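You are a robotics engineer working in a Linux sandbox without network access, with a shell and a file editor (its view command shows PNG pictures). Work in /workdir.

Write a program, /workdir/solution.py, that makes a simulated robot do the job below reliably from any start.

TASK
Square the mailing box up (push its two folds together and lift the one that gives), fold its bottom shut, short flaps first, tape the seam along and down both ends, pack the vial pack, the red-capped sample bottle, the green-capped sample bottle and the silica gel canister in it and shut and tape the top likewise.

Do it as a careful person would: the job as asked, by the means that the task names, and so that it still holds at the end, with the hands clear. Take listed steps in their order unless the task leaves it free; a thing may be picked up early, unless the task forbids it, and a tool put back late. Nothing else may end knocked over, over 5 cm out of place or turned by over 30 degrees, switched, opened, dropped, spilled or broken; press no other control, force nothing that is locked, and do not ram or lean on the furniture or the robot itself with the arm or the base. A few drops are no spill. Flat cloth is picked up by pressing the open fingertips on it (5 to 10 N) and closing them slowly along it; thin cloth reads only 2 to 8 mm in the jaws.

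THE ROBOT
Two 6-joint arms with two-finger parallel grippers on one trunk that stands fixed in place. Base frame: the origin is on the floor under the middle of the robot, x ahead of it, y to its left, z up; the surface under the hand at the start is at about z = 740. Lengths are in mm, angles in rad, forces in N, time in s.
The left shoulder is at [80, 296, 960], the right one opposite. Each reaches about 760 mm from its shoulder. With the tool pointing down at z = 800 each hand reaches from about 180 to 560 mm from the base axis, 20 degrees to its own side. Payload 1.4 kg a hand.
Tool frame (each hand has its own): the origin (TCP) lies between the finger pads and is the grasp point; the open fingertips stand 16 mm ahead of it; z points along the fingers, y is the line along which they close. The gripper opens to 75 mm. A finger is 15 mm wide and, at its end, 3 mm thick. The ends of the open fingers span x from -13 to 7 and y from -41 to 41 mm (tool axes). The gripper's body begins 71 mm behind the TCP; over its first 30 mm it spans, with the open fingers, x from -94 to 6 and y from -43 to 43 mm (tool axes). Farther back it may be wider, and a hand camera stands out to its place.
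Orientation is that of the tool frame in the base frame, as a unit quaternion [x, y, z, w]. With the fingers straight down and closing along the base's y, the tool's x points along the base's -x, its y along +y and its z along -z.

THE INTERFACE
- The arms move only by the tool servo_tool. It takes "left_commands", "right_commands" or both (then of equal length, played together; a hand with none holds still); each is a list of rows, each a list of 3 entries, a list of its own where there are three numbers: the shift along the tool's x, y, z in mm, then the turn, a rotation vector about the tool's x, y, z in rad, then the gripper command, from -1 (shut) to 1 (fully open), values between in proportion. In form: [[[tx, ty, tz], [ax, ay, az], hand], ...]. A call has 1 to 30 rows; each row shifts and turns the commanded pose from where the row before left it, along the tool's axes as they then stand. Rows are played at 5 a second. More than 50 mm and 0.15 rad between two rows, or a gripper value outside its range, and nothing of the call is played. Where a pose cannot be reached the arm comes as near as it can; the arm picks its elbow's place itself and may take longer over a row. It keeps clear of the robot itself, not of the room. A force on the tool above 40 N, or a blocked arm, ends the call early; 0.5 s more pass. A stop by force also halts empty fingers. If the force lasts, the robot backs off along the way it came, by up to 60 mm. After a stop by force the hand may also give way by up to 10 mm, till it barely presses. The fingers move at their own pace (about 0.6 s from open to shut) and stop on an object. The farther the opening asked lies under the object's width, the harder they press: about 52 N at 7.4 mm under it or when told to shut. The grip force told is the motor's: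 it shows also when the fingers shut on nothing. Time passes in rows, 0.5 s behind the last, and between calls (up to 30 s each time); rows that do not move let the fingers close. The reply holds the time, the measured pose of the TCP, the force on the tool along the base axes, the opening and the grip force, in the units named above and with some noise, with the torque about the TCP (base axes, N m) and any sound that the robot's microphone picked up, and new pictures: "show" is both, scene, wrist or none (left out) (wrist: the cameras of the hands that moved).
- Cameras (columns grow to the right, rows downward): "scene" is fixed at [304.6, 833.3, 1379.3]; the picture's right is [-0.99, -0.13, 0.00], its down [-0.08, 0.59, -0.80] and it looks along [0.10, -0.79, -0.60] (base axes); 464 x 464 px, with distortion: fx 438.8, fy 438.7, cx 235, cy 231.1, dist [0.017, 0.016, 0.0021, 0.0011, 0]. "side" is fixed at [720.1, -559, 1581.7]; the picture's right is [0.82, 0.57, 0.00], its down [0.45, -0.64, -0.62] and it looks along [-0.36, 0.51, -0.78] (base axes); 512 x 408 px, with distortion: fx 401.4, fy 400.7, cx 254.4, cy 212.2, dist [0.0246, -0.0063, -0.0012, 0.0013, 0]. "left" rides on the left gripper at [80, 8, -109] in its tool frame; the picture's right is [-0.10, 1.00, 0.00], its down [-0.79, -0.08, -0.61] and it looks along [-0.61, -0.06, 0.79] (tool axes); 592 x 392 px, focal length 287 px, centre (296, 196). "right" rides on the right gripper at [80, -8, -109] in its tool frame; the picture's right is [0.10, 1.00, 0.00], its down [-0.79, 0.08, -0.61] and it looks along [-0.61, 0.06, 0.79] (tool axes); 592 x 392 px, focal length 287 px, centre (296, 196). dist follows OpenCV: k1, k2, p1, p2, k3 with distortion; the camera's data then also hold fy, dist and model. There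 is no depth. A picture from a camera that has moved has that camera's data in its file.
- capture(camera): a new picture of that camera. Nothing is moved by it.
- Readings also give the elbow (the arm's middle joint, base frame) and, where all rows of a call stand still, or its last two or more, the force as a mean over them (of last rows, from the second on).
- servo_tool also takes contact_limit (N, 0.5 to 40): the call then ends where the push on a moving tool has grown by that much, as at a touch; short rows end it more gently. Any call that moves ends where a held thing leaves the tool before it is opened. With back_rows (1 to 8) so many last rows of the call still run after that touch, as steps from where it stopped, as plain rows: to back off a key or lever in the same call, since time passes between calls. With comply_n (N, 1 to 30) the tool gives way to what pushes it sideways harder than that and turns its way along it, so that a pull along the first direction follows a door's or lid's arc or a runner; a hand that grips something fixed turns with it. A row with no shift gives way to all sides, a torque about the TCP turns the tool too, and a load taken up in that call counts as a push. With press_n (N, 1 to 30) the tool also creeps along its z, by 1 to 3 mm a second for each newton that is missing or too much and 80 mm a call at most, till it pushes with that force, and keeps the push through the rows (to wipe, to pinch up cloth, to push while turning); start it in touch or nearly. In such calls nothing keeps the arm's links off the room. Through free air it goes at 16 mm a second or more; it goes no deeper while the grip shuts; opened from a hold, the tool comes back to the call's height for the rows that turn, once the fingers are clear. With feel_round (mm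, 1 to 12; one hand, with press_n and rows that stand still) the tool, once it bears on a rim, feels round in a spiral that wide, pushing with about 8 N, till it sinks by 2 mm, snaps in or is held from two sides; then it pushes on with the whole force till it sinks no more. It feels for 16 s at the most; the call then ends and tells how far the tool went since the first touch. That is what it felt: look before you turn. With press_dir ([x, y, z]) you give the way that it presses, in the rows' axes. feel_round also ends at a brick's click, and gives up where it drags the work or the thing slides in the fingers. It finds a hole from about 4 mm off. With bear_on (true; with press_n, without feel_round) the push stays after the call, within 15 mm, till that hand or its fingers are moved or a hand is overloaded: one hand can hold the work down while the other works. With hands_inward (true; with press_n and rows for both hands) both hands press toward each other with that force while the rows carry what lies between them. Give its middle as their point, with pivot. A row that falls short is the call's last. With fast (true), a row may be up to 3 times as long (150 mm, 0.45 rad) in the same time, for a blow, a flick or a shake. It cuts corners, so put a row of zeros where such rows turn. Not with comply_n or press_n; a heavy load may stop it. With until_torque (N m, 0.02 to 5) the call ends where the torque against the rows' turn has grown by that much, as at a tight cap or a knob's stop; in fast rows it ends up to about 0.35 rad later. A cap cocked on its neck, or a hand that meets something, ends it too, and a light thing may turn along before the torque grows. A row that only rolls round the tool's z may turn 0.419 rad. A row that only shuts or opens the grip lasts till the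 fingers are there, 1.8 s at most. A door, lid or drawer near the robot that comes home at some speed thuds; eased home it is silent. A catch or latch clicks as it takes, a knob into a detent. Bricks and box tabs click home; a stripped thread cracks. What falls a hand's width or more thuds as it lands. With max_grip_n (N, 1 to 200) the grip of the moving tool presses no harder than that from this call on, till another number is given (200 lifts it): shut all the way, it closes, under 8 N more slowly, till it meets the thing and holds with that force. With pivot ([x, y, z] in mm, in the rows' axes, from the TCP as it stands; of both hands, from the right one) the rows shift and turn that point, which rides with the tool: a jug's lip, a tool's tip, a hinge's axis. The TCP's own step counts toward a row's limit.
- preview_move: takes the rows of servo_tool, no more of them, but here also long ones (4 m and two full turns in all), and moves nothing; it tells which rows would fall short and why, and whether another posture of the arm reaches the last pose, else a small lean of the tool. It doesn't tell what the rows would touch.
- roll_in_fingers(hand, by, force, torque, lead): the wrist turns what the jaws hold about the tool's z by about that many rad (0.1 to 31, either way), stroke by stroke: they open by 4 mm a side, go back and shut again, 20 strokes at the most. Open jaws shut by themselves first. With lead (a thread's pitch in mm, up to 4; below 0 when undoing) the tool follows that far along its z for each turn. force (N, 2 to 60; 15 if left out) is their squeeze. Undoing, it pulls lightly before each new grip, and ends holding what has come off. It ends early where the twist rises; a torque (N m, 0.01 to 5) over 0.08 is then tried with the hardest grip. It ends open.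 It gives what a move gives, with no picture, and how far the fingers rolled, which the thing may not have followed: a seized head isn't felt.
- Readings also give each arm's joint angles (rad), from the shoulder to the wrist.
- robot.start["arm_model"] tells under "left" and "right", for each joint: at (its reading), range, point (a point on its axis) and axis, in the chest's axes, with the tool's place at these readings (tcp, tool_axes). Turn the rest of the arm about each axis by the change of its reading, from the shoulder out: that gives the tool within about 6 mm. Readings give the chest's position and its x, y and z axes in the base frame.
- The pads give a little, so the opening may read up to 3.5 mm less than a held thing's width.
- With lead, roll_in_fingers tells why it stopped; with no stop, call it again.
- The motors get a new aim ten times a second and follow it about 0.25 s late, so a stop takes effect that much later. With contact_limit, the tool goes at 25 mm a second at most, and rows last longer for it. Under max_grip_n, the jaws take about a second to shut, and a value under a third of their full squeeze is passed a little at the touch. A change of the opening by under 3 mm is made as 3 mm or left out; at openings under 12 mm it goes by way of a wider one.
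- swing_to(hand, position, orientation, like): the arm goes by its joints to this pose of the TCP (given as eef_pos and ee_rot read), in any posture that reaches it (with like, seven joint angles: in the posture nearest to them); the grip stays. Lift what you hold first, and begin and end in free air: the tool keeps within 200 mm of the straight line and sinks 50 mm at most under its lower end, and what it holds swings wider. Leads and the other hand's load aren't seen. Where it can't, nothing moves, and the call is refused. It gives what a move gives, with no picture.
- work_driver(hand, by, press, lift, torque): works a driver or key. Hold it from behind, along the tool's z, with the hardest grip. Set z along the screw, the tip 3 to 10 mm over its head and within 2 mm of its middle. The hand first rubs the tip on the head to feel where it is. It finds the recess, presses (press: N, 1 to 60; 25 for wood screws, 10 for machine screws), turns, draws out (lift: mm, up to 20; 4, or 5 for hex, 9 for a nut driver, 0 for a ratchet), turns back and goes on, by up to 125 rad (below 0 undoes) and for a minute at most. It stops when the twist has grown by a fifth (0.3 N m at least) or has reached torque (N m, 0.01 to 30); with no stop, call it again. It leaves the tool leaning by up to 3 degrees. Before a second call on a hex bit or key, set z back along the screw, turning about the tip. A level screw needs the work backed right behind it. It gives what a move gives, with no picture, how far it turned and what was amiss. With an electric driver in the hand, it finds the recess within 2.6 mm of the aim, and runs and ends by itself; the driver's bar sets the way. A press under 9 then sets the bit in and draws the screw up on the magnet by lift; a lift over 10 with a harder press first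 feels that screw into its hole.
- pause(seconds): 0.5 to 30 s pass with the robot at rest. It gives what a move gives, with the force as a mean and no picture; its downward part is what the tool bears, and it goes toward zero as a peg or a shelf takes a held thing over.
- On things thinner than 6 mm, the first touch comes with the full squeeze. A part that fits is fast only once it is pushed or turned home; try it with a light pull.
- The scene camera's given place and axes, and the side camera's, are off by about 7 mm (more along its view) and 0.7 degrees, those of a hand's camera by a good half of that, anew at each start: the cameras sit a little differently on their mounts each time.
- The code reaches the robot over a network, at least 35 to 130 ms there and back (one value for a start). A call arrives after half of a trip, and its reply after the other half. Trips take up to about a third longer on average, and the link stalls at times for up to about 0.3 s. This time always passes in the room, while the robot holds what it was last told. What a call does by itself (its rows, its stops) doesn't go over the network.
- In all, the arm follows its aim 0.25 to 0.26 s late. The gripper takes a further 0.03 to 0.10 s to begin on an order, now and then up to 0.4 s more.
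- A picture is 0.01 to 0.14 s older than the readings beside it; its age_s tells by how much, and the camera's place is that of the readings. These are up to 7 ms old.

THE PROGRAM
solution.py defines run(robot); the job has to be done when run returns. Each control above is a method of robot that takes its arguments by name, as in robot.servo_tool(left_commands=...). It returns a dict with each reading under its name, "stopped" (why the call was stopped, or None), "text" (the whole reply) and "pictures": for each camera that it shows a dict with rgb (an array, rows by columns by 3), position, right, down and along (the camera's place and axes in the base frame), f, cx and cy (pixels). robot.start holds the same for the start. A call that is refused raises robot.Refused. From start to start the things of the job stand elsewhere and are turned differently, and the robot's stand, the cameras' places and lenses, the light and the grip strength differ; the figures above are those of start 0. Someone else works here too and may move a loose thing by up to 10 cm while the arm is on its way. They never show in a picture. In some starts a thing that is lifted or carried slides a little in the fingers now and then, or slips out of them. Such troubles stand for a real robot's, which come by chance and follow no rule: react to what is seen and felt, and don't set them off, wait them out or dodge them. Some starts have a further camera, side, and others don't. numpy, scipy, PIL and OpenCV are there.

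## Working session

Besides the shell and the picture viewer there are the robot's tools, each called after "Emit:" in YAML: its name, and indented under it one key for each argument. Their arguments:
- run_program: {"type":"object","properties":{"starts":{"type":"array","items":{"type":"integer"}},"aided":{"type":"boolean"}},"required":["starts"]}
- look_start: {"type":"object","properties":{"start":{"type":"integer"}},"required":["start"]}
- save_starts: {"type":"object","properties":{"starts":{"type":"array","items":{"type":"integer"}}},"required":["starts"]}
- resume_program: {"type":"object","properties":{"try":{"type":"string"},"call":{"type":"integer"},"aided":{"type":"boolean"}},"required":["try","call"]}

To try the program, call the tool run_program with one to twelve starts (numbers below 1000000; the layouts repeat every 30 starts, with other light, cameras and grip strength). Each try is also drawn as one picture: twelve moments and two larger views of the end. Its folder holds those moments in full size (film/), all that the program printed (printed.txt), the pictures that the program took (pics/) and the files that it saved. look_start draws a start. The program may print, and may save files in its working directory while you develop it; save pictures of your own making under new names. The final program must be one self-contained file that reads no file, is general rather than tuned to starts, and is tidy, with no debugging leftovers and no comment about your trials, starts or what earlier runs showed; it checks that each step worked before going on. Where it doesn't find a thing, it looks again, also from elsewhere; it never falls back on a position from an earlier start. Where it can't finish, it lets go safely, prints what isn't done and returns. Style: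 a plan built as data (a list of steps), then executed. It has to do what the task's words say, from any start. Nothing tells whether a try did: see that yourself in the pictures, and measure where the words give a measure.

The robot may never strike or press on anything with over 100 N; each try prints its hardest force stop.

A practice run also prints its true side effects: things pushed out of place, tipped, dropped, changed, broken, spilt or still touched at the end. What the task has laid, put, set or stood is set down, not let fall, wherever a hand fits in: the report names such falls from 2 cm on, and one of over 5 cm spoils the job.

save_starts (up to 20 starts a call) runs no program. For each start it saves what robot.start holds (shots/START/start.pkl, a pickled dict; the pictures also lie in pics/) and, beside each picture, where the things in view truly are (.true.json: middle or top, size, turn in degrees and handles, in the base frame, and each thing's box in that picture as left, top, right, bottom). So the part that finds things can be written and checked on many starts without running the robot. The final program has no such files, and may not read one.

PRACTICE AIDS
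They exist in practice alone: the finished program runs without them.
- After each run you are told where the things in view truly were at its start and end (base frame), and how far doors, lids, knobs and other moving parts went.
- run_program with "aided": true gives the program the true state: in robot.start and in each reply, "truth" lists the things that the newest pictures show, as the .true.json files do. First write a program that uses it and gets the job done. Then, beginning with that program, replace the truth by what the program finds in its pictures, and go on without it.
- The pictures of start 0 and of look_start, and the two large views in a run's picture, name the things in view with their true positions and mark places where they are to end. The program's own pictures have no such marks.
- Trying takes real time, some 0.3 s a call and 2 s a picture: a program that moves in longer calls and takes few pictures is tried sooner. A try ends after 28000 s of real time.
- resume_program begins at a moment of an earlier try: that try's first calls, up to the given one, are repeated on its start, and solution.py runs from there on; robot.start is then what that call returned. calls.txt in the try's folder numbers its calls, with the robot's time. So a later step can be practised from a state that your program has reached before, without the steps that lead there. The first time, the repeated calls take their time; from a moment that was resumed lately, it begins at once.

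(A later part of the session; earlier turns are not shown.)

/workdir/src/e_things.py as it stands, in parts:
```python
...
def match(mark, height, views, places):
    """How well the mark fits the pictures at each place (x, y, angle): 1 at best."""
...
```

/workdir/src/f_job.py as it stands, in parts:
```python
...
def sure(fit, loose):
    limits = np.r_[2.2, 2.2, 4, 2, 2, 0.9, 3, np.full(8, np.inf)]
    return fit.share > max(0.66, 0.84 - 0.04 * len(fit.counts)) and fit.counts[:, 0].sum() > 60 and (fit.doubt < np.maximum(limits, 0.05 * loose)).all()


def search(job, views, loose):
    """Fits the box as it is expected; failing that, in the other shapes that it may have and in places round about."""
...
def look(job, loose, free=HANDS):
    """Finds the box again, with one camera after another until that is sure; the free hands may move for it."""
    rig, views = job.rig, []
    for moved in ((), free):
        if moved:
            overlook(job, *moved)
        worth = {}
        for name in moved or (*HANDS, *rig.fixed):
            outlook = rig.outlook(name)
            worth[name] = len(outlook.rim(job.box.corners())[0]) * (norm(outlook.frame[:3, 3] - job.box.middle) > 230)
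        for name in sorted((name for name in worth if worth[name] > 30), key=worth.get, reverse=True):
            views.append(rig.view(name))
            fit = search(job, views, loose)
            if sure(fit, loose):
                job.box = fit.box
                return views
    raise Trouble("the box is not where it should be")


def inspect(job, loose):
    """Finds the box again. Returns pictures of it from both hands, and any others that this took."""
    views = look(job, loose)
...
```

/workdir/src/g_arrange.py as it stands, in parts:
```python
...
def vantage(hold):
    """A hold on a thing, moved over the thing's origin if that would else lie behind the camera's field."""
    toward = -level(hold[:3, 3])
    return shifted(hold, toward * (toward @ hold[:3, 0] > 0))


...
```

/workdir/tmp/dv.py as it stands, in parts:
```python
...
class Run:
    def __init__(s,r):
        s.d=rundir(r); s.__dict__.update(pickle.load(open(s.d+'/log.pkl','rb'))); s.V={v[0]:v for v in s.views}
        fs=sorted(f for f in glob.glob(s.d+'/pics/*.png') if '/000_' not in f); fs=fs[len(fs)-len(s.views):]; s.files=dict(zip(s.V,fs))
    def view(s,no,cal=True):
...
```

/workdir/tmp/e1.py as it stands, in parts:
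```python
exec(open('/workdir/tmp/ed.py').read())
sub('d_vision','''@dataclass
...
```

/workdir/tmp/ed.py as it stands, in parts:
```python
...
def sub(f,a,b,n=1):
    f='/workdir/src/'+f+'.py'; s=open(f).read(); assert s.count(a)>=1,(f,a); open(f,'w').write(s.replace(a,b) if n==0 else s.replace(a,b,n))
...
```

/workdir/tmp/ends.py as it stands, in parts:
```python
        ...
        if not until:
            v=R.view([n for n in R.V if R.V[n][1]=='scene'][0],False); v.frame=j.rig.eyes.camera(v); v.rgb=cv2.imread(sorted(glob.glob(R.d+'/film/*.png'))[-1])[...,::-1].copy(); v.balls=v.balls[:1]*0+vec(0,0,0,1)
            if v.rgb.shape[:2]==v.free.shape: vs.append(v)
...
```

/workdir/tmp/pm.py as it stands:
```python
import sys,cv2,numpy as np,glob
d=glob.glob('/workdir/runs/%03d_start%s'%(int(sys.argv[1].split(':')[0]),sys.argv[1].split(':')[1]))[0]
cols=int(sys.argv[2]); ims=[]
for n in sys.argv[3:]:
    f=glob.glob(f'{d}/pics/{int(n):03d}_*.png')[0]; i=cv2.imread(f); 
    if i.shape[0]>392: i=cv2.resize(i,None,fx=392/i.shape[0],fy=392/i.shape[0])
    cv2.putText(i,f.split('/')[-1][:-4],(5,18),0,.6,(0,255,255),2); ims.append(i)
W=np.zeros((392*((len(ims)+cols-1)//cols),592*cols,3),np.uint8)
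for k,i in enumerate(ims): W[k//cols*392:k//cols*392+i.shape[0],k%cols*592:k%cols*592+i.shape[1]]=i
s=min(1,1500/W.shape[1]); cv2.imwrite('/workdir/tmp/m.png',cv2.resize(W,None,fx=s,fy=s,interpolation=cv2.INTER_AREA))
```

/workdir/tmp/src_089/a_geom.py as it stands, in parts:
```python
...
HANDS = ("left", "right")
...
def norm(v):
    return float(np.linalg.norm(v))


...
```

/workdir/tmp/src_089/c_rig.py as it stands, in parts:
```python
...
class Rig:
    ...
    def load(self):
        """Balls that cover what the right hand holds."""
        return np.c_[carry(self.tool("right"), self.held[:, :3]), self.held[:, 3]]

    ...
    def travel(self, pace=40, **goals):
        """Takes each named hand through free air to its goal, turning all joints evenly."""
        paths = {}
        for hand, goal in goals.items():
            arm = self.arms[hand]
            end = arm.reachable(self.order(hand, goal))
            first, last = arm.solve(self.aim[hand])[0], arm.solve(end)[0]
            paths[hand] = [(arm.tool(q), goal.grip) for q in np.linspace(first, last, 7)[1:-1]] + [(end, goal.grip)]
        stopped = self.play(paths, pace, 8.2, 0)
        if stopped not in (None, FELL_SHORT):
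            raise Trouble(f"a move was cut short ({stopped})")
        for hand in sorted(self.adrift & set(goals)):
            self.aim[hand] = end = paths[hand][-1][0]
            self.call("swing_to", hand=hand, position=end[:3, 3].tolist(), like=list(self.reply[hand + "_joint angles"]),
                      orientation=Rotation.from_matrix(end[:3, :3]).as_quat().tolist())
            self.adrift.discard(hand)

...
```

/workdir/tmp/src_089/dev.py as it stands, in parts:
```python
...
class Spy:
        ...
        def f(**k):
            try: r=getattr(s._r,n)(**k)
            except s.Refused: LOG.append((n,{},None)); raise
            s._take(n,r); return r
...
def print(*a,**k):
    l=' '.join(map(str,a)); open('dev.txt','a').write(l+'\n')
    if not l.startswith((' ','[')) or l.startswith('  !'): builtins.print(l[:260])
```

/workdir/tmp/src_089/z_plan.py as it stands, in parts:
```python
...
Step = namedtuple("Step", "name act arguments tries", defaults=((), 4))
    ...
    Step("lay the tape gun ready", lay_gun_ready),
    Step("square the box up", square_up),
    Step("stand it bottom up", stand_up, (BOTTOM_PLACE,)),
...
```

```bash
cd /workdir && cat runs/08[045]_*/printed.txt runs/09[01]_*/printed.txt | grep -v '^real\|packed, shut\|!stop' | sed 's/stopped in row [0-9]* //' | cut -c1-110 | sort | uniq -c | sort -rn | head -40; ls -d runs/08[045]_* runs/09[01]_* | wc -l; grep -h "span" runs/08[045]_*/dev.txt | awk '{print $4}' | tr '\n' ' '
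```

```text
      8 pack the red-capped sample bottle: the fingers do not hold the red-capped sample bottle
      4 top: tape the seam: the tape gun is not in sight
      4 find the box and the things: the pictures of the flat box do not agree
      4 bottom: tape the seam: the tape gun is not in sight
      2 top: tape the seam: the gun does not sit in the hand as it should
      2 square the box up: the fold did not give
      2 bottom: tape the seam: a move was cut short ((right hand): the held thing left the tool; the commanded pose is
      2 bottom: fold the far long flap: a move was cut short ((left hand): the arm was blocked; the commanded pose is 
      1 top: tape the seam: the roller does not get round the edge
      1 top: tape the seam: the flaps have sprung open
      1 top: tape the seam: a move was cut short ((right hand): the held thing left the tool; the commanded pose is no
      1 square the box up: a move was cut short ((right hand): the arm was blocked (hand on something outside); the co
      1 pack the red-capped sample bottle: a move was cut short ((right hand): the held thing left the tool; the comma
      1 pack the green-capped sample bottle: a move was cut short ((left hand): the held thing left the tool; the comm
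      1 make room: silica gel canister: there is no room to take the silica gel canister
      1 make room: silica gel canister: a move was cut short ((left hand): the held thing left the tool; the commanded
      1 make room: red-capped sample bottle: the fingers do not hold the red-capped sample bottle
      1 make room: red-capped sample bottle: a move was cut short ((right hand): the held thing left the tool; the com
      1 make room: green-capped sample bottle: there is no room to take the green-capped sample bottle
      1 lay the tape gun ready: a move was cut short ((right hand): the held thing left the tool; the commanded pose i
      1 bottom: tape the seam: the flaps have sprung open
      1 bottom: tape the seam: a move was cut short ((right hand): the force on the tool passed its limit at 40 N (the
      1 bottom: fold the short flaps: the fingers missed the flap
      1 Not done: top: tape the seam; put the tape gun back
      1 Not done: pack the red-capped sample bottle; pack the green-capped sample bottle; pack the silica gel canister
      1 Not done: find the box and the things; make room: vial pack; make room: red-capped sample bottle; make room: g
      1 Not done: bottom: tape the seam; tip it onto its side; stand it on its bottom; pack the vial pack; pack the re
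50
```

```bash
cd /workdir && python3 - <<'E'
exec(open('/workdir/tmp/ed.py').read())
sub('f_job',"""            fit = search(job, views, loose)
            if sure(fit, loose):
                job.box = fit.box
                return views
""","""            fit = search(job, views, loose)
            agreeing = [view for view, (found, visible) in zip(views, fit.counts) if found >= 0.2 * visible]
            used = agreeing if len(agreeing) > 1 else views
            if len(used) < len(views):
                fit = search(job, used, loose)
            if sure(fit, loose):
                job.box = fit.box
                return used
""")
sub('f_job','''"""Finds the box again, with one camera after another until that is sure; the free hands may move for it."""''',
'''"""Finds the box again, with one camera after another until that is sure; the free hands may move for it.

    A picture that does not fit at all is left out where two others agree.
    """''')
sub('z_plan','Step("square the box up", square_up),','Step("square the box up", square_up, (), 7),')
E
grep -n "def look" -A28 src/f_job.py | head -34
cat > tmp/fin.py <<'E'
# tape montage from the pictures alone: bottom (left view, right view), packed box, top (left view, right view), last scene
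import sys,glob,json,cv2,numpy as np
def crop(im,c,p,r,out=150):
    R=np.array([c['right'],c['down'],c['along']]); l=R@(np.array(p)-c['position']); u=l[:2]/l[2]*c['f']+[c['cx'],c['cy']]; h=r/l[2]*c['f']
    M=np.array([[out/2/h,0,out/2-u[0]*out/2/h],[0,out/2/h,out/2-u[1]*out/2/h]]); o=cv2.warpAffine(im,M,(out,out),flags=cv2.INTER_CUBIC).astype(float)
    return (255*np.clip(o/max(np.percentile(o,97),60),0,1)**.75).astype(np.uint8)
rows=[]
for d in sorted(sum([glob.glob(f'/workdir/runs/{a}*') for a in sys.argv[1:]],[])):
    fs=sorted(glob.glob(d+'/pics/*.png')); C=[json.load(open(f[:-4]+'.json')) for f in fs]
    ck=[i for i,f in enumerate(fs) if 'left' in f and np.linalg.norm(np.array(C[i]['position'])-[220,220,1130])<32 and C[i]['along'][1]<-.3]
    ins=[i for i,f in enumerate(fs) if ('left' in f or 'right' in f) and np.hypot(C[i]['position'][0]-410,C[i]['position'][1]+10)<130 and 1000<C[i]['position'][2]<1110 and ck and ck[0]+8<i]
    row=[]; blank=np.zeros((150,150,3),np.uint8)
    bot=[i for i in ck if ins and i<ins[0]][-1:]; top=[i for i in ck if ins and i>ins[-1]][-1:]
    for k,p in ((bot,[430,-108,850]),(None,0),(top,[418,-138,795])):
        if k is None: row.append(crop(cv2.imread(fs[ins[-1]]),C[ins[-1]],[410,-10,780],120) if ins else blank); continue
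        if not k: row+=[blank]*2; continue
        r=min((i for i,f in enumerate(fs) if 'right' in f and C[i]['position'][2]>1120),key=lambda i:abs(i-k[0]-.4))
        row+=[crop(cv2.imread(fs[i]),C[i],p,175) for i in (k[0],r)]
    c=json.load(open(d+'/pics/000_scene.json')); im=cv2.imread(sorted(glob.glob(d+'/film/*.png'))[-1]); s=cv2.imread(d+'/pics/000_scene.png').shape
    row.append(crop(im,c,[418,-138,795],175) if im.shape==s else cv2.resize(im,(150,150)))
    im=np.hstack(row).copy(); cv2.putText(im,d.split('start')[-1],(2,14),0,.5,(0,255,0),2); rows.append(im)
rows+=[rows[0]*0]*(len(rows)%2); h=len(rows)//2
cv2.imwrite('/workdir/tmp/m.png',np.hstack([np.vstack(rows[:h]),np.vstack(rows[h:])]))
E
python3 tmp/fin.py 090
```

```text
60:def look(job, loose, free=HANDS):
61-    """Finds the box again, with one camera after another until that is sure; the free hands may move for it.
62-
63-    A picture that does not fit at all is left out where two others agree.
64-    """
65-    rig, views = job.rig, []
66-    for moved in ((), free):
67-        if moved:
68-            overlook(job, *moved)
69-        worth = {}
70-        for name in moved or (*HANDS, *rig.fixed):
71-            outlook = rig.outlook(name)
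72-            worth[name] = len(outlook.rim(job.box.corners())[0]) * (norm(outlook.frame[:3, 3] - job.box.middle) > 230)
73-        for name in sorted((name for name in worth if worth[name] > 30), key=worth.get, reverse=True):
74-            views.append(rig.view(name))
75-            fit = search(job, views, loose)
76-            agreeing = [view for view, (found, visible) in zip(views, fit.counts) if found >= 0.2 * visible]
77-            used = agreeing if len(agreeing) > 1 else views
78-            if len(used) < len(views):
79-                fit = search(job, used, loose)
80-            if sure(fit, loose):
81-                job.box = fit.box
82-                return used
83-    raise Trouble("the box is not where it should be")
84-
85-
86-def inspect(job, loose):
87-    """Finds the box again. Returns pictures of it from both hands, and any others that this took."""
88-    views = look(job, loose)
```

View /workdir/tmp/m.png

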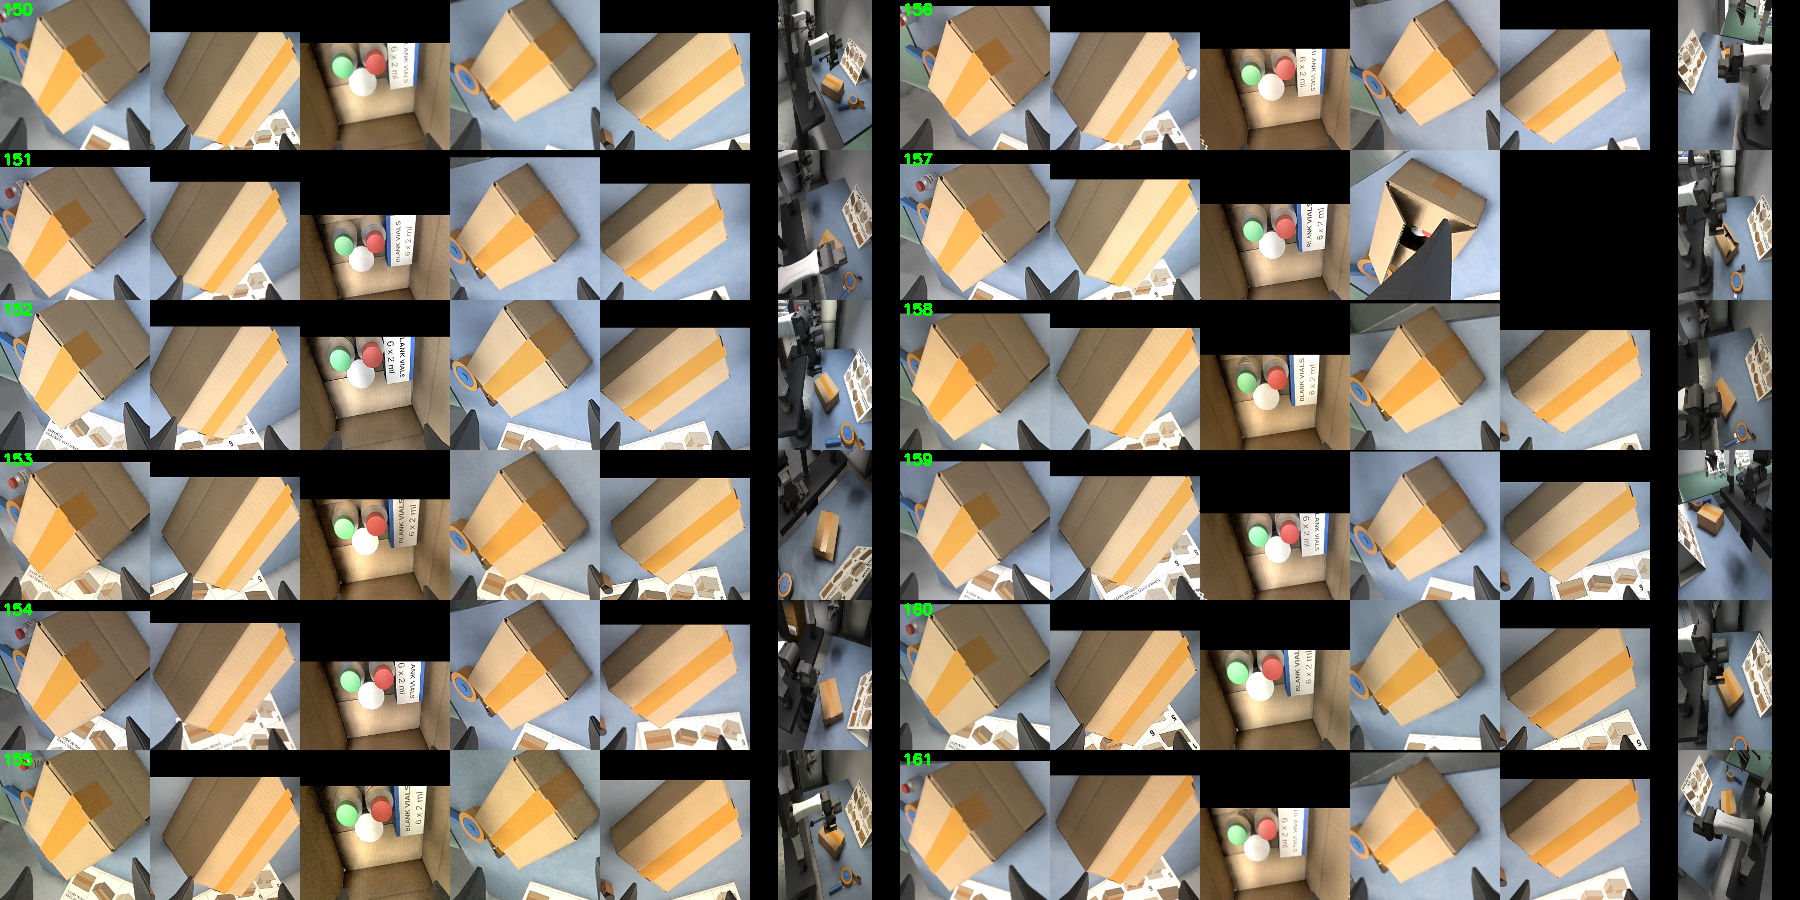

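```bash
cd /workdir && python3 -c "
import cv2,glob
for s in (150,153,158):
    d=f'runs/090_start{s}'; print(cv2.imread(sorted(glob.glob(d+'/film/*.png'))[-1]).shape,cv2.imread(d+'/pics/000_scene.png').shape)
"; ls runs/090_start158/pics | grep png | sed -n 48,75p | tr '\n' ' '
```

```text
(400, 640, 3) (464, 464, 3)
(400, 640, 3) (464, 464, 3)
(400, 640, 3) (464, 464, 3)
247_left.png 292_right.png 303_left.png 304_right.png 313_right.png 325_left.png 336_side.png 337_left.png 340_left.png 342_left.png 364_left.png 366_left.png 370_right.png 372_right.png 383_left.png 385_right.png 387_right.png 389_right.png 393_right.png 395_right.png 415_right.png 417_left.png 420_left.png 422_left.png 443_left.png 445_left.png 448_left.png 450_left.png 
```

```bash
cd /workdir && python3 - <<'E'
s=open('tmp/fin.py').read()
s=s.replace("row.append(crop(im,c,[418,-138,795],175) if im.shape==s else cv2.resize(im,(150,150)))","w=round(400*s[1]/s[0]); im=cv2.resize(im[:,(640-w)//2:(640+w)//2],s[1::-1]); row.append(crop(im,c,[418,-138,795],175))")
open('tmp/fin.py','w').write(s)
E
python3 tmp/pm.py 90:158 3 370 372 385 387 389 393
```

```text
(no output)
```

View /workdir/tmp/m.png

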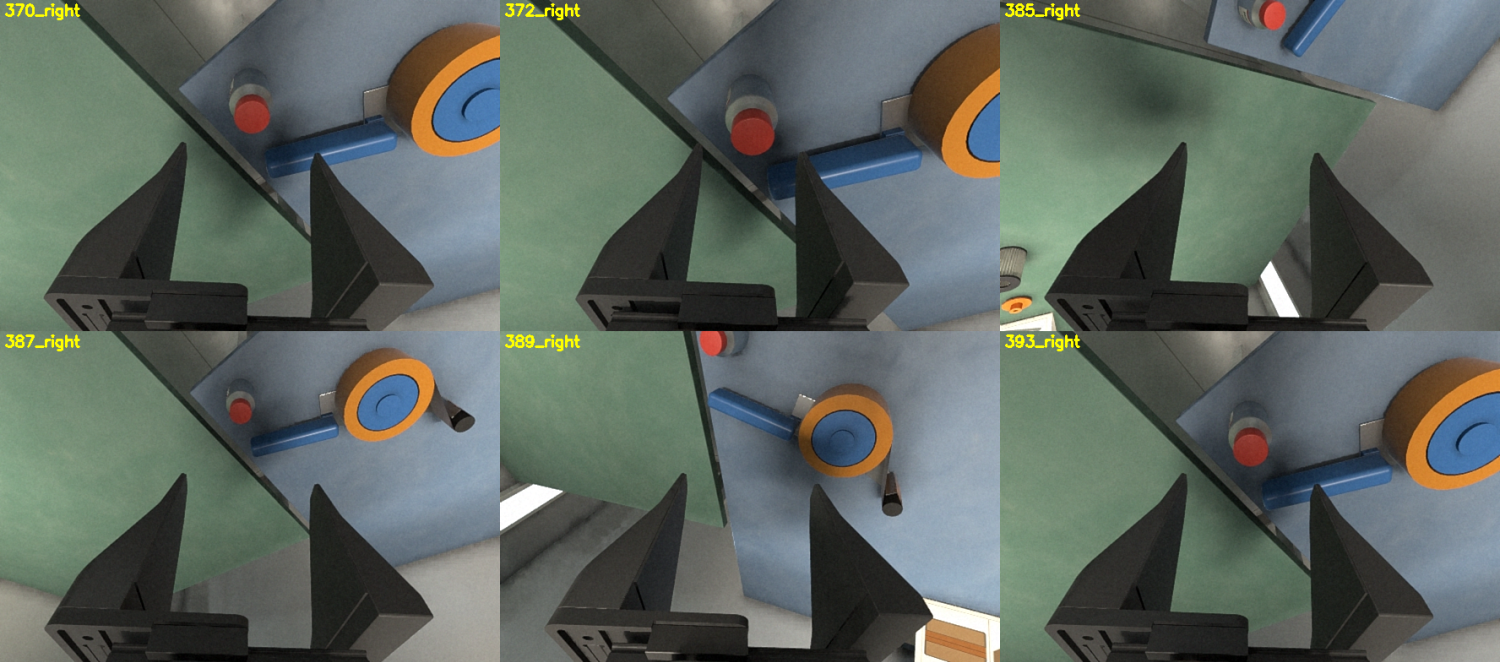

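```bash
cd /workdir && awk '$1>=330 && $1<=385 {printf "%s %s %s; ",$1,$2,substr($4,1,4)}' runs/090_start158/calls.txt; echo; cat > tmp/t20.py <<'E'
exec(open('/workdir/tmp/dv.py').read())
# height of the grasp on the bottles: true TCP height against what was meant
for d in sorted(glob.glob('/workdir/runs/08[45]_*')+glob.glob('/workdir/runs/091_*')):
    L=pickle.load(open(d+'/log.pkl','rb')); o=[]; prev={h:75 for h in HANDS}
    for n,(k,r,aim) in enumerate(L['log']):
        for h in HANDS:
            if h+'_width' not in r: continue
            w=r[h+'_width']
            if 54<prev[h]<60 and w<45 and 795<r[h+'_eef_pos'][2]<830: o.append(f"{h[0]}{w:.0f}")
            prev[h]=w
    print(d[-6:],' '.join(o),end=' | ')
E
python3 tmp/t20.py
```

```text
330 664.8 serv; 331 665.8 serv; 332 667.6 serv; 333 670.2 serv; 334 671.7 paus; 335 672.9 serv; 336 677.5 serv; 337 678.6 serv; 338 680.8 serv; 339 683.9 serv; 340 684.0 capt; 341 687.9 serv; 342 688.1 capt; 343 689.9 serv; 344 690.0 capt; 345 691.8 serv; 346 691.9 capt; 347 695.2 serv; 348 698.0 serv; 349 698.0 capt; 350 699.6 serv; 351 699.7 capt; 352 700.8 serv; 353 702.5 serv; 354 705.7 serv; 355 707.9 serv; 356 709.5 serv; 357 714.9 serv; 358 717.5 serv; 359 718.7 serv; 360 719.6 serv; 361 721.7 serv; 362 723.4 serv; 363 724.3 serv; 364 725.3 serv; 365 726.5 serv; 366 727.9 serv; 367 729.2 serv; 368 731.7 serv; 369 733.7 serv; 370 733.8 capt; 371 738.1 serv; 372 738.3 capt; 373 741.8 serv; 374 744.6 serv; 375 744.7 capt; 376 746.2 serv; 377 746.3 capt; 378 747.4 serv; 379 748.4 serv; 380 750.1 serv; 381 753.4 serv; 382 755.8 serv; 383 757.4 serv; 384 762.6 serv; 385 765.2 serv; 
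art103 r27 l27 r27 l27 | art105 r27 l27 r28 l27 | art106 r29 r27 l27 | art107 r27 l27 r27 l27 | art108 r29 l27 r28 l27 | art109 r27 l27 r28 l27 | art110 r27 l27 r28 l27 | art112 r28 r29 l27 | art113 r27 l27 r27 l27 | art114 r27 l27 r27 l27 | art116 r27 l27 r28 l27 | tart97 r27 l27 r27 l27 | art120 r27 l27 r27 l27 | art122 r27 l27 r27 l27 | art123 r27 r27 r27 r27 | art125 r27 l27 | art129  | art130 r27 l28 r27 l27 | art134 r27 l27 r30 l27 | art137 r27 l27 r27 r27 l27 | art141 r28 l27 r28 l27 | art145 r27 l27 r27 l27 | art146 r27 l27 r27 l27 | art149 r27 l27 r27 l27 | art155 r27 l27 r27 l27 | art157 r27 l27 r28 l27 | 
```

```bash
cd /workdir; ls shots | tr '\n' ' '; ls -d runs/*start28 runs/*start58 runs/*start88 runs/*start118 runs/*start148 2>/dev/null; ls shots/28/pics; python3 - <<'E'
import json,glob,cv2,numpy as np
T={}
for f in glob.glob('/workdir/shots/28/pics/*.true.json'):
    for t in json.load(open(f))['things']: T[t['name']]=t
for n,t in T.items():
    if 'flap' not in n: print(n,t.get('centre'),t.get('yaw'),t.get('size'))
ims=[cv2.imread(f) for f in sorted(glob.glob('/workdir/shots/28/pics/*.png'))]
W=np.zeros((928,1184,3),np.uint8)
for k,i in enumerate(ims): W[k//2*464:k//2*464+i.shape[0],k%2*592:k%2*592+i.shape[1]]=i
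cv2.imwrite('/workdir/tmp/m.png',W)
E
```

```text
0 1 10 11 12 13 14 15 16 17 18 19 2 20 21 22 23 24 25 26 27 28 29 3 4 5 6 7 8 9 runs/065_start28
runs/079_start58
000_left.json
000_left.png
000_left.true.json
000_right.json
000_right.png
000_right.true.json
000_scene.json
000_scene.png
000_scene.true.json
000_side.json
000_side.png
000_side.true.json
mailing box [249.0, -208.0, 742.0] -140.0 [240.0, 101.0, 4.0]
vial pack [472.0, 11.0, 759.0] -5.0 [80.0, 45.0, 38.0]
mailing box inside None -140.0 [228.0, 158.0]
red-capped sample bottle [61.0, -519.0, 775.0] -11.0 [38.0, 38.0, 70.0]
green-capped sample bottle [503.0, -173.0, 775.0] -50.0 [38.0, 38.0, 70.0]
silica gel canister [356.0, -2.0, 761.0] 9.0 [44.0, 44.0, 42.0]
mailing box left wall [276.0, -186.0, 749.0] None None
mailing box back wall [119.0, -318.0, 752.0] None None
packing leaflet [460.0, -456.0, 873.0] -128.0 [420.0, 193.0, 265.0]
```

View /workdir/tmp/m.png

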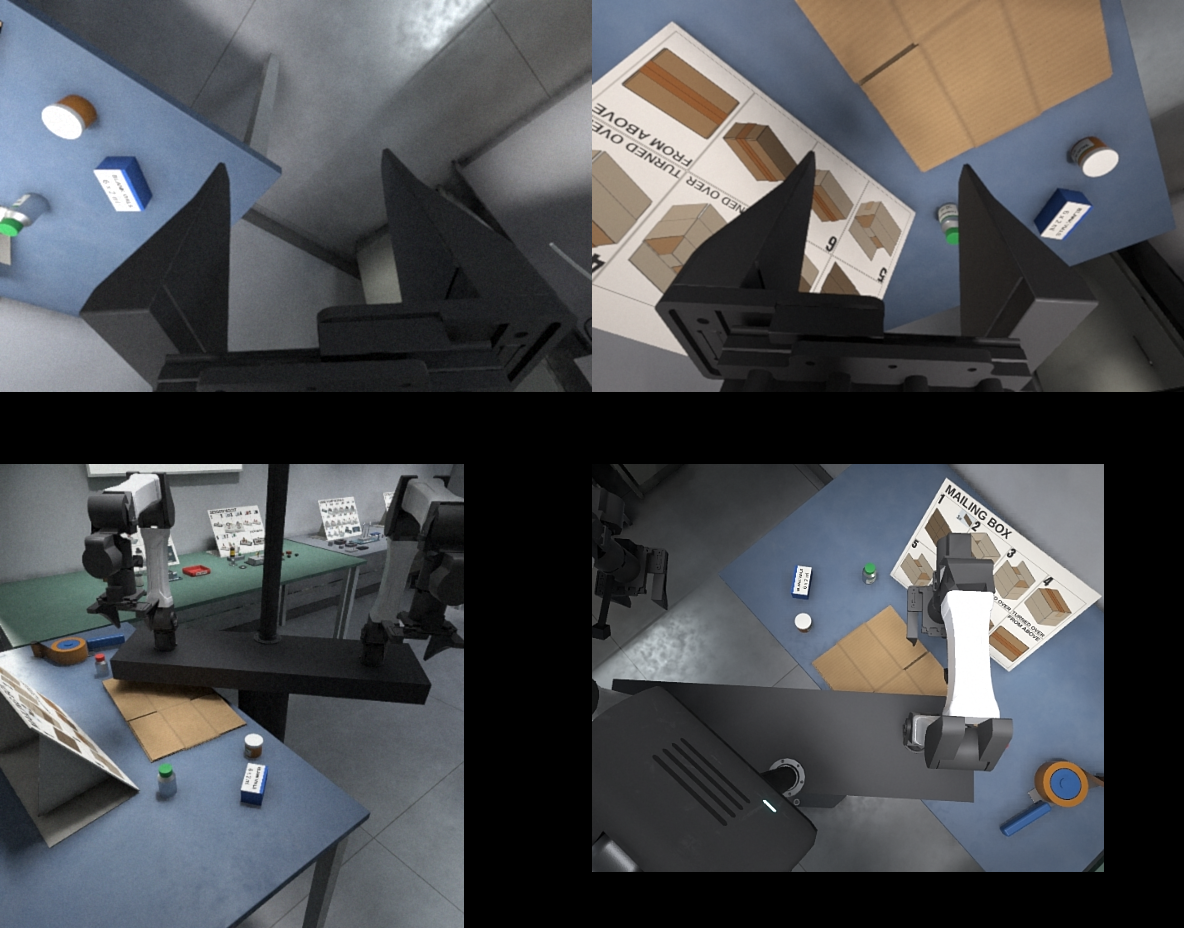

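```bash
cd /workdir
cp -r src tmp/src_091; ./bd
```

```text
(no output)
```

Emit:
run_program:
  starts: [162,163,164,165,166,167,168,169,170,171,172,173]
  aided: true

```text
start 162: the program ran to its end; ended at 636 s after 324 calls; force stops 0; side effects: none; picture: runs/092_start162/film.png
truly, at the start (base frame, mm): mailing box middle [439.0, 11.0, 742.0], turned -92.0 degrees; vial pack middle [480.0, 272.0, 759.0], turned 146.0 degrees; mailing box inside top [395.0, 13.0, 828.0], turned -92.0 degrees; red-capped sample bottle middle [606.0, -317.0, 775.0], turned -116.0 degrees; green-capped sample bottle middle [626.0, 257.0, 775.0], turned -30.0 degrees; silica gel canister middle [587.0, 182.0, 761.0], turned 165.0 degrees; mailing box back bottom flap middle [339.0, -155.0, 752.0], turned to 0.0 degrees (shut 90.0, open 0.0); mailing box right bottom flap middle [341.0, -190.0, 745.0], turned to -0.0 degrees (shut 90.0, open 0.0); mailing box front bottom flap middle [346.0, 15.0, 742.0], turned to 0.0 degrees (shut 90.0, open 0.0); mailing box left bottom flap middle [351.0, 50.0, 749.0], turned to 0.0 degrees (shut 90.0, open 0.0); mailing box back wall middle [433.0, -159.0, 752.0], turned to 178.0 degrees (shut 90.0, open 0.0); mailing box right wall middle [431.0, -194.0, 745.0], turned to 2.0 degrees (shut 90.0, open 0.0); mailing box left wall middle [441.0, 46.0, 749.0], turned to 2.0 degrees (shut 90.0, open 0.0); mailing box back top flap middle [526.0, -163.0, 752.0], turned to 0.0 degrees (shut 90.0, open 0.0); mailing box right top flap middle [521.0, -197.0, 745.0], turned to -0.0 degrees (shut 90.0, open 0.0); mailing box front top flap middle [533.0, 7.0, 742.0], turned to 0.0 degrees (shut 90.0, open 0.0)
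truly, at the end (base frame, mm): mailing box middle [359.0, -153.0, 876.0], turned -50.0 degrees; vial pack middle [403.0, 323.0, 759.0], turned -177.0 degrees; red-capped sample bottle middle [362.0, -369.0, 775.0], turned -127.0 degrees; silica gel canister middle [502.0, 420.0, 761.0], turned -168.0 degrees; mailing box front bottom flap middle [383.0, -133.0, 956.0], turned to 47.2 degrees (shut 90.0, open 0.0); mailing box right bottom flap middle [479.0, -160.0, 920.0], turned to 94.2 degrees (shut 90.0, open 0.0); mailing box back bottom flap middle [472.0, -67.0, 956.0], turned to 47.3 degrees (shut 90.0, open 0.0); mailing box left bottom flap middle [376.0, -41.0, 921.0], turned to 93.5 degrees (shut 90.0, open 0.0); mailing box right wall middle [506.0, -194.0, 876.0], turned to 87.7 degrees (shut 90.0, open 0.0); mailing box left wall middle [350.0, -6.0, 876.0], turned to 87.7 degrees (shut 90.0, open 0.0); mailing box front top flap middle [359.0, -153.0, 783.0], turned to 0.9 degrees (shut 90.0, open 0.0); mailing box back wall middle [496.0, -47.0, 876.0], turned to 92.3 degrees (shut 90.0, open 0.0); mailing box right top flap middle [505.0, -194.0, 787.0], turned to -0.0 degrees (shut 90.0, open 0.0); mailing box left top flap middle [350.0, -7.0, 787.0], turned to 1.0 degrees (shut 90.0, open 0.0); mailing box back top flap middle [496.0, -47.0, 783.0], turned to 0.1 degrees (shut 90.0, open 0.0); blue tape gun middle [462.0, -558.0, 788.0], turned 84.0 degrees
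truly, parts that move: mailing box back bottom flap turns from 90 (shut) to 0 (open) degrees: 0 at the start, -15.1 to 81.1 on the way, 47.3 at the end; mailing box right bottom flap turns from 90 (shut) to 0 (open) degrees: -0 at the start, -0 to 154.8 on the way, 94.2 at the end; mailing box front bottom flap turns from 90 (shut) to 0 (open) degrees: 0 at the start, -0.8 to 80.9 on the way, 47.2 at the end; mailing box left bottom flap turns from 90 (shut) to 0 (open) degrees: 0 at the start, 0 to 153.9 on the way, 93.5 at the end; mailing box back wall turns from 90 (shut) to 0 (open) degrees: 178 at the start, 45 to 178 on the way, 92.3 at the end; mailing box right wall turns from 90 (shut) to 0 (open) degrees: 2 at the start, 2 to 135 on the way, 87.7 at the end; mailing box left wall turns from 90 (shut) to 0 (open) degrees: 2 at the start, 2 to 135 on the way, 87.7 at the end; mailing box back top flap turns from 90 (shut) to 0 (open) degrees: 0 at the start, 0 to 0.5 on the way, 0.1 at the end
  !stop 200 stopped in row 7 (right hand): the held thing left the tool; the commanded pose is now the measured one
bottom: tape the seam: a move was cut short (stopped in row 7 (right hand): the held thing left the tool; the commanded pose is now the measured one)
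bottom: tape the seam: the tape gun is not in sight
bottom: tape the seam: the tape gun is not in sight
bottom: tape the seam: the tape gun is not in sight
bottom: tape the seam: the tape gun is not in sight
Not done: bottom: tape the seam; tip it onto its side; stand it on its bottom; pack the vial pack; pack the red-capped sample bottle; pack the green-capped sample bottle; pack the silica gel canister; top: fold the short flaps; top: fold the far long flap; top
real 1049 s 88 pics

start 163: the program ran to its end; ended at 1178 s after 590 calls; force stops 0; side effects: none; picture: runs/092_start163/film.png
truly, at the start (base frame, mm): mailing box middle [441.0, 11.0, 742.0], turned -3.0 degrees; vial pack middle [380.0, 309.0, 759.0], turned -81.0 degrees; mailing box inside top [438.0, -34.0, 828.0], turned -3.0 degrees; red-capped sample bottle middle [495.0, -197.0, 775.0], turned 66.0 degrees; green-capped sample bottle middle [311.0, 257.0, 775.0], turned -93.0 degrees; silica gel canister middle [421.0, 194.0, 761.0], turned 66.0 degrees; mailing box left top flap middle [411.0, 103.0, 749.0], turned to 0.0 degrees (shut 90.0, open 0.0); mailing box front top flap middle [447.0, 104.0, 742.0], turned to 0.0 degrees (shut 90.0, open 0.0); mailing box left wall middle [406.0, 13.0, 749.0], turned to 2.0 degrees (shut 90.0, open 0.0); blue tape gun middle [540.0, -474.0, 769.0], turned 17.0 degrees; mailing box left bottom flap middle [401.0, -77.0, 749.0], turned to 0.0 degrees (shut 90.0, open 0.0); mailing box front bottom flap middle [436.0, -83.0, 742.0], turned to 0.0 degrees (shut 90.0, open 0.0); mailing box back top flap middle [616.0, 94.0, 752.0], turned to 0.0 degrees (shut 90.0, open 0.0)
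truly, at the end (base frame, mm): mailing box middle [494.0, -102.0, 792.0], turned -58.0 degrees; vial pack middle [464.0, -120.0, 766.0], turned 124.0 degrees; red-capped sample bottle middle [421.0, -130.0, 780.0], turned 175.0 degrees; green-capped sample bottle middle [381.0, -157.0, 778.0], turned -141.0 degrees; silica gel canister middle [421.0, -173.0, 766.0], turned 25.0 degrees; mailing box back top flap middle [387.0, -175.0, 843.0], turned to 90.1 degrees (shut 90.0, open 0.0); mailing box right top flap middle [462.0, -218.0, 839.0], turned to 90.7 degrees (shut 90.0, open 0.0); mailing box back wall middle [350.0, -198.0, 792.0], turned to 92.1 degrees (shut 90.0, open 0.0); mailing box left top flap middle [382.0, -82.0, 837.0], turned to 93.2 degrees (shut 90.0, open 0.0); mailing box front top flap middle [458.0, -124.0, 843.0], turned to 90.3 degrees (shut 90.0, open 0.0); mailing box right wall middle [486.0, -254.0, 792.0], turned to 87.9 degrees (shut 90.0, open 0.0); mailing box back bottom flap middle [387.0, -175.0, 742.0], turned to 90.0 degrees (shut 90.0, open 0.0); mailing box left wall middle [358.0, -46.0, 792.0], turned to 87.9 degrees (shut 90.0, open 0.0); mailing box left bottom flap middle [382.0, -82.0, 745.0], turned to 89.7 degrees (shut 90.0, open 0.0); mailing box front bottom flap middle [458.0, -124.0, 742.0], turned to 90.0 degrees (shut 90.0, open 0.0)
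truly, parts that move: mailing box left top flap turns from 90 (shut) to 0 (open) degrees: 0 at the start, 0 to 153.5 on the way, 93.2 at the end; mailing box front top flap turns from 90 (shut) to 0 (open) degrees: 0 at the start, -16.1 to 90.4 on the way, 90.3 at the end; mailing box left wall turns from 90 (shut) to 0 (open) degrees: 2 at the start, 2 to 135 on the way, 87.9 at the end; mailing box left bottom flap turns from 90 (shut) to 0 (open) degrees: 0 at the start, 0 to 156.7 on the way, 89.7 at the end; mailing box front bottom flap turns from 90 (shut) to 0 (open) degrees: 0 at the start, -1.4 to 90.3 on the way, 90 at the end; mailing box back top flap turns from 90 (shut) to 0 (open) degrees: 0 at the start, 0 to 90.3 on the way, 90.1 at the end; mailing box back bottom flap turns from 90 (shut) to 0 (open) degrees: 0 at the start, -16.2 to 90.3 on the way, 90 at the end; mailing box back wall turns from 90 (shut) to 0 (open) degrees: 178 at the start, 45 to 178 on the way, 92.1 at the end
The box is packed, shut and taped.
real 2044 s 86 pics

start 164: the program ran to its end; ended at 1174 s after 569 calls; force stops 0; side effects: none; picture: runs/092_start164/film.png
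truly, at the start (base frame, mm): mailing box middle [524.0, -156.0, 742.0], turned -93.0 degrees; vial pack middle [403.0, 125.0, 759.0], turned 103.0 degrees; mailing box inside top [480.0, -154.0, 828.0], turned -93.0 degrees; red-capped sample bottle middle [309.0, -212.0, 775.0], turned -100.0 degrees; green-capped sample bottle middle [490.0, 183.0, 775.0], turned 18.0 degrees; silica gel canister middle [326.0, -107.0, 761.0], turned 34.0 degrees; mailing box back bottom flap middle [422.0, -321.0, 752.0], turned to 0.0 degrees (shut 90.0, open 0.0); mailing box front bottom flap middle [430.0, -151.0, 742.0], turned to 0.0 degrees (shut 90.0, open 0.0); mailing box left bottom flap middle [436.0, -116.0, 749.0], turned to 0.0 degrees (shut 90.0, open 0.0); mailing box back wall middle [515.0, -326.0, 752.0], turned to 178.0 degrees (shut 90.0, open 0.0); mailing box left wall middle [526.0, -121.0, 749.0], turned to 2.0 degrees (shut 90.0, open 0.0); mailing box back top flap middle [609.0, -330.0, 752.0], turned to 0.0 degrees (shut 90.0, open 0.0); mailing box front top flap middle [618.0, -161.0, 742.0], turned to 0.0 degrees (shut 90.0, open 0.0); mailing box left top flap middle [616.0, -125.0, 749.0], turned to 0.0 degrees (shut 90.0, open 0.0); blue tape gun middle [489.0, -561.0, 769.0], turned 21.0 degrees
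truly, at the end (base frame, mm): mailing box middle [498.0, -92.0, 792.0], turned -57.0 degrees; vial pack middle [475.0, -117.0, 765.0], turned 126.0 degrees; red-capped sample bottle middle [449.0, -151.0, 780.0], turned 27.0 degrees; green-capped sample bottle middle [409.0, -177.0, 780.0], turned -25.0 degrees; silica gel canister middle [411.0, -132.0, 766.0], turned 110.0 degrees; mailing box back top flap middle [393.0, -169.0, 843.0], turned to 90.0 degrees (shut 90.0, open 0.0); mailing box right top flap middle [470.0, -209.0, 836.0], turned to 93.8 degrees (shut 90.0, open 0.0); mailing box back wall middle [357.0, -193.0, 792.0], turned to 92.2 degrees (shut 90.0, open 0.0); mailing box left top flap middle [385.0, -76.0, 837.0], turned to 92.9 degrees (shut 90.0, open 0.0); mailing box front top flap middle [462.0, -116.0, 843.0], turned to 90.3 degrees (shut 90.0, open 0.0); mailing box right wall middle [495.0, -244.0, 792.0], turned to 87.8 degrees (shut 90.0, open 0.0); mailing box back bottom flap middle [393.0, -169.0, 742.0], turned to 90.0 degrees (shut 90.0, open 0.0); mailing box left wall middle [360.0, -41.0, 792.0], turned to 87.8 degrees (shut 90.0, open 0.0); mailing box left bottom flap middle [385.0, -76.0, 745.0], turned to 89.7 degrees (shut 90.0, open 0.0); mailing box front bottom flap middle [462.0, -116.0, 742.0], turned to 90.0 degrees (shut 90.0, open 0.0)
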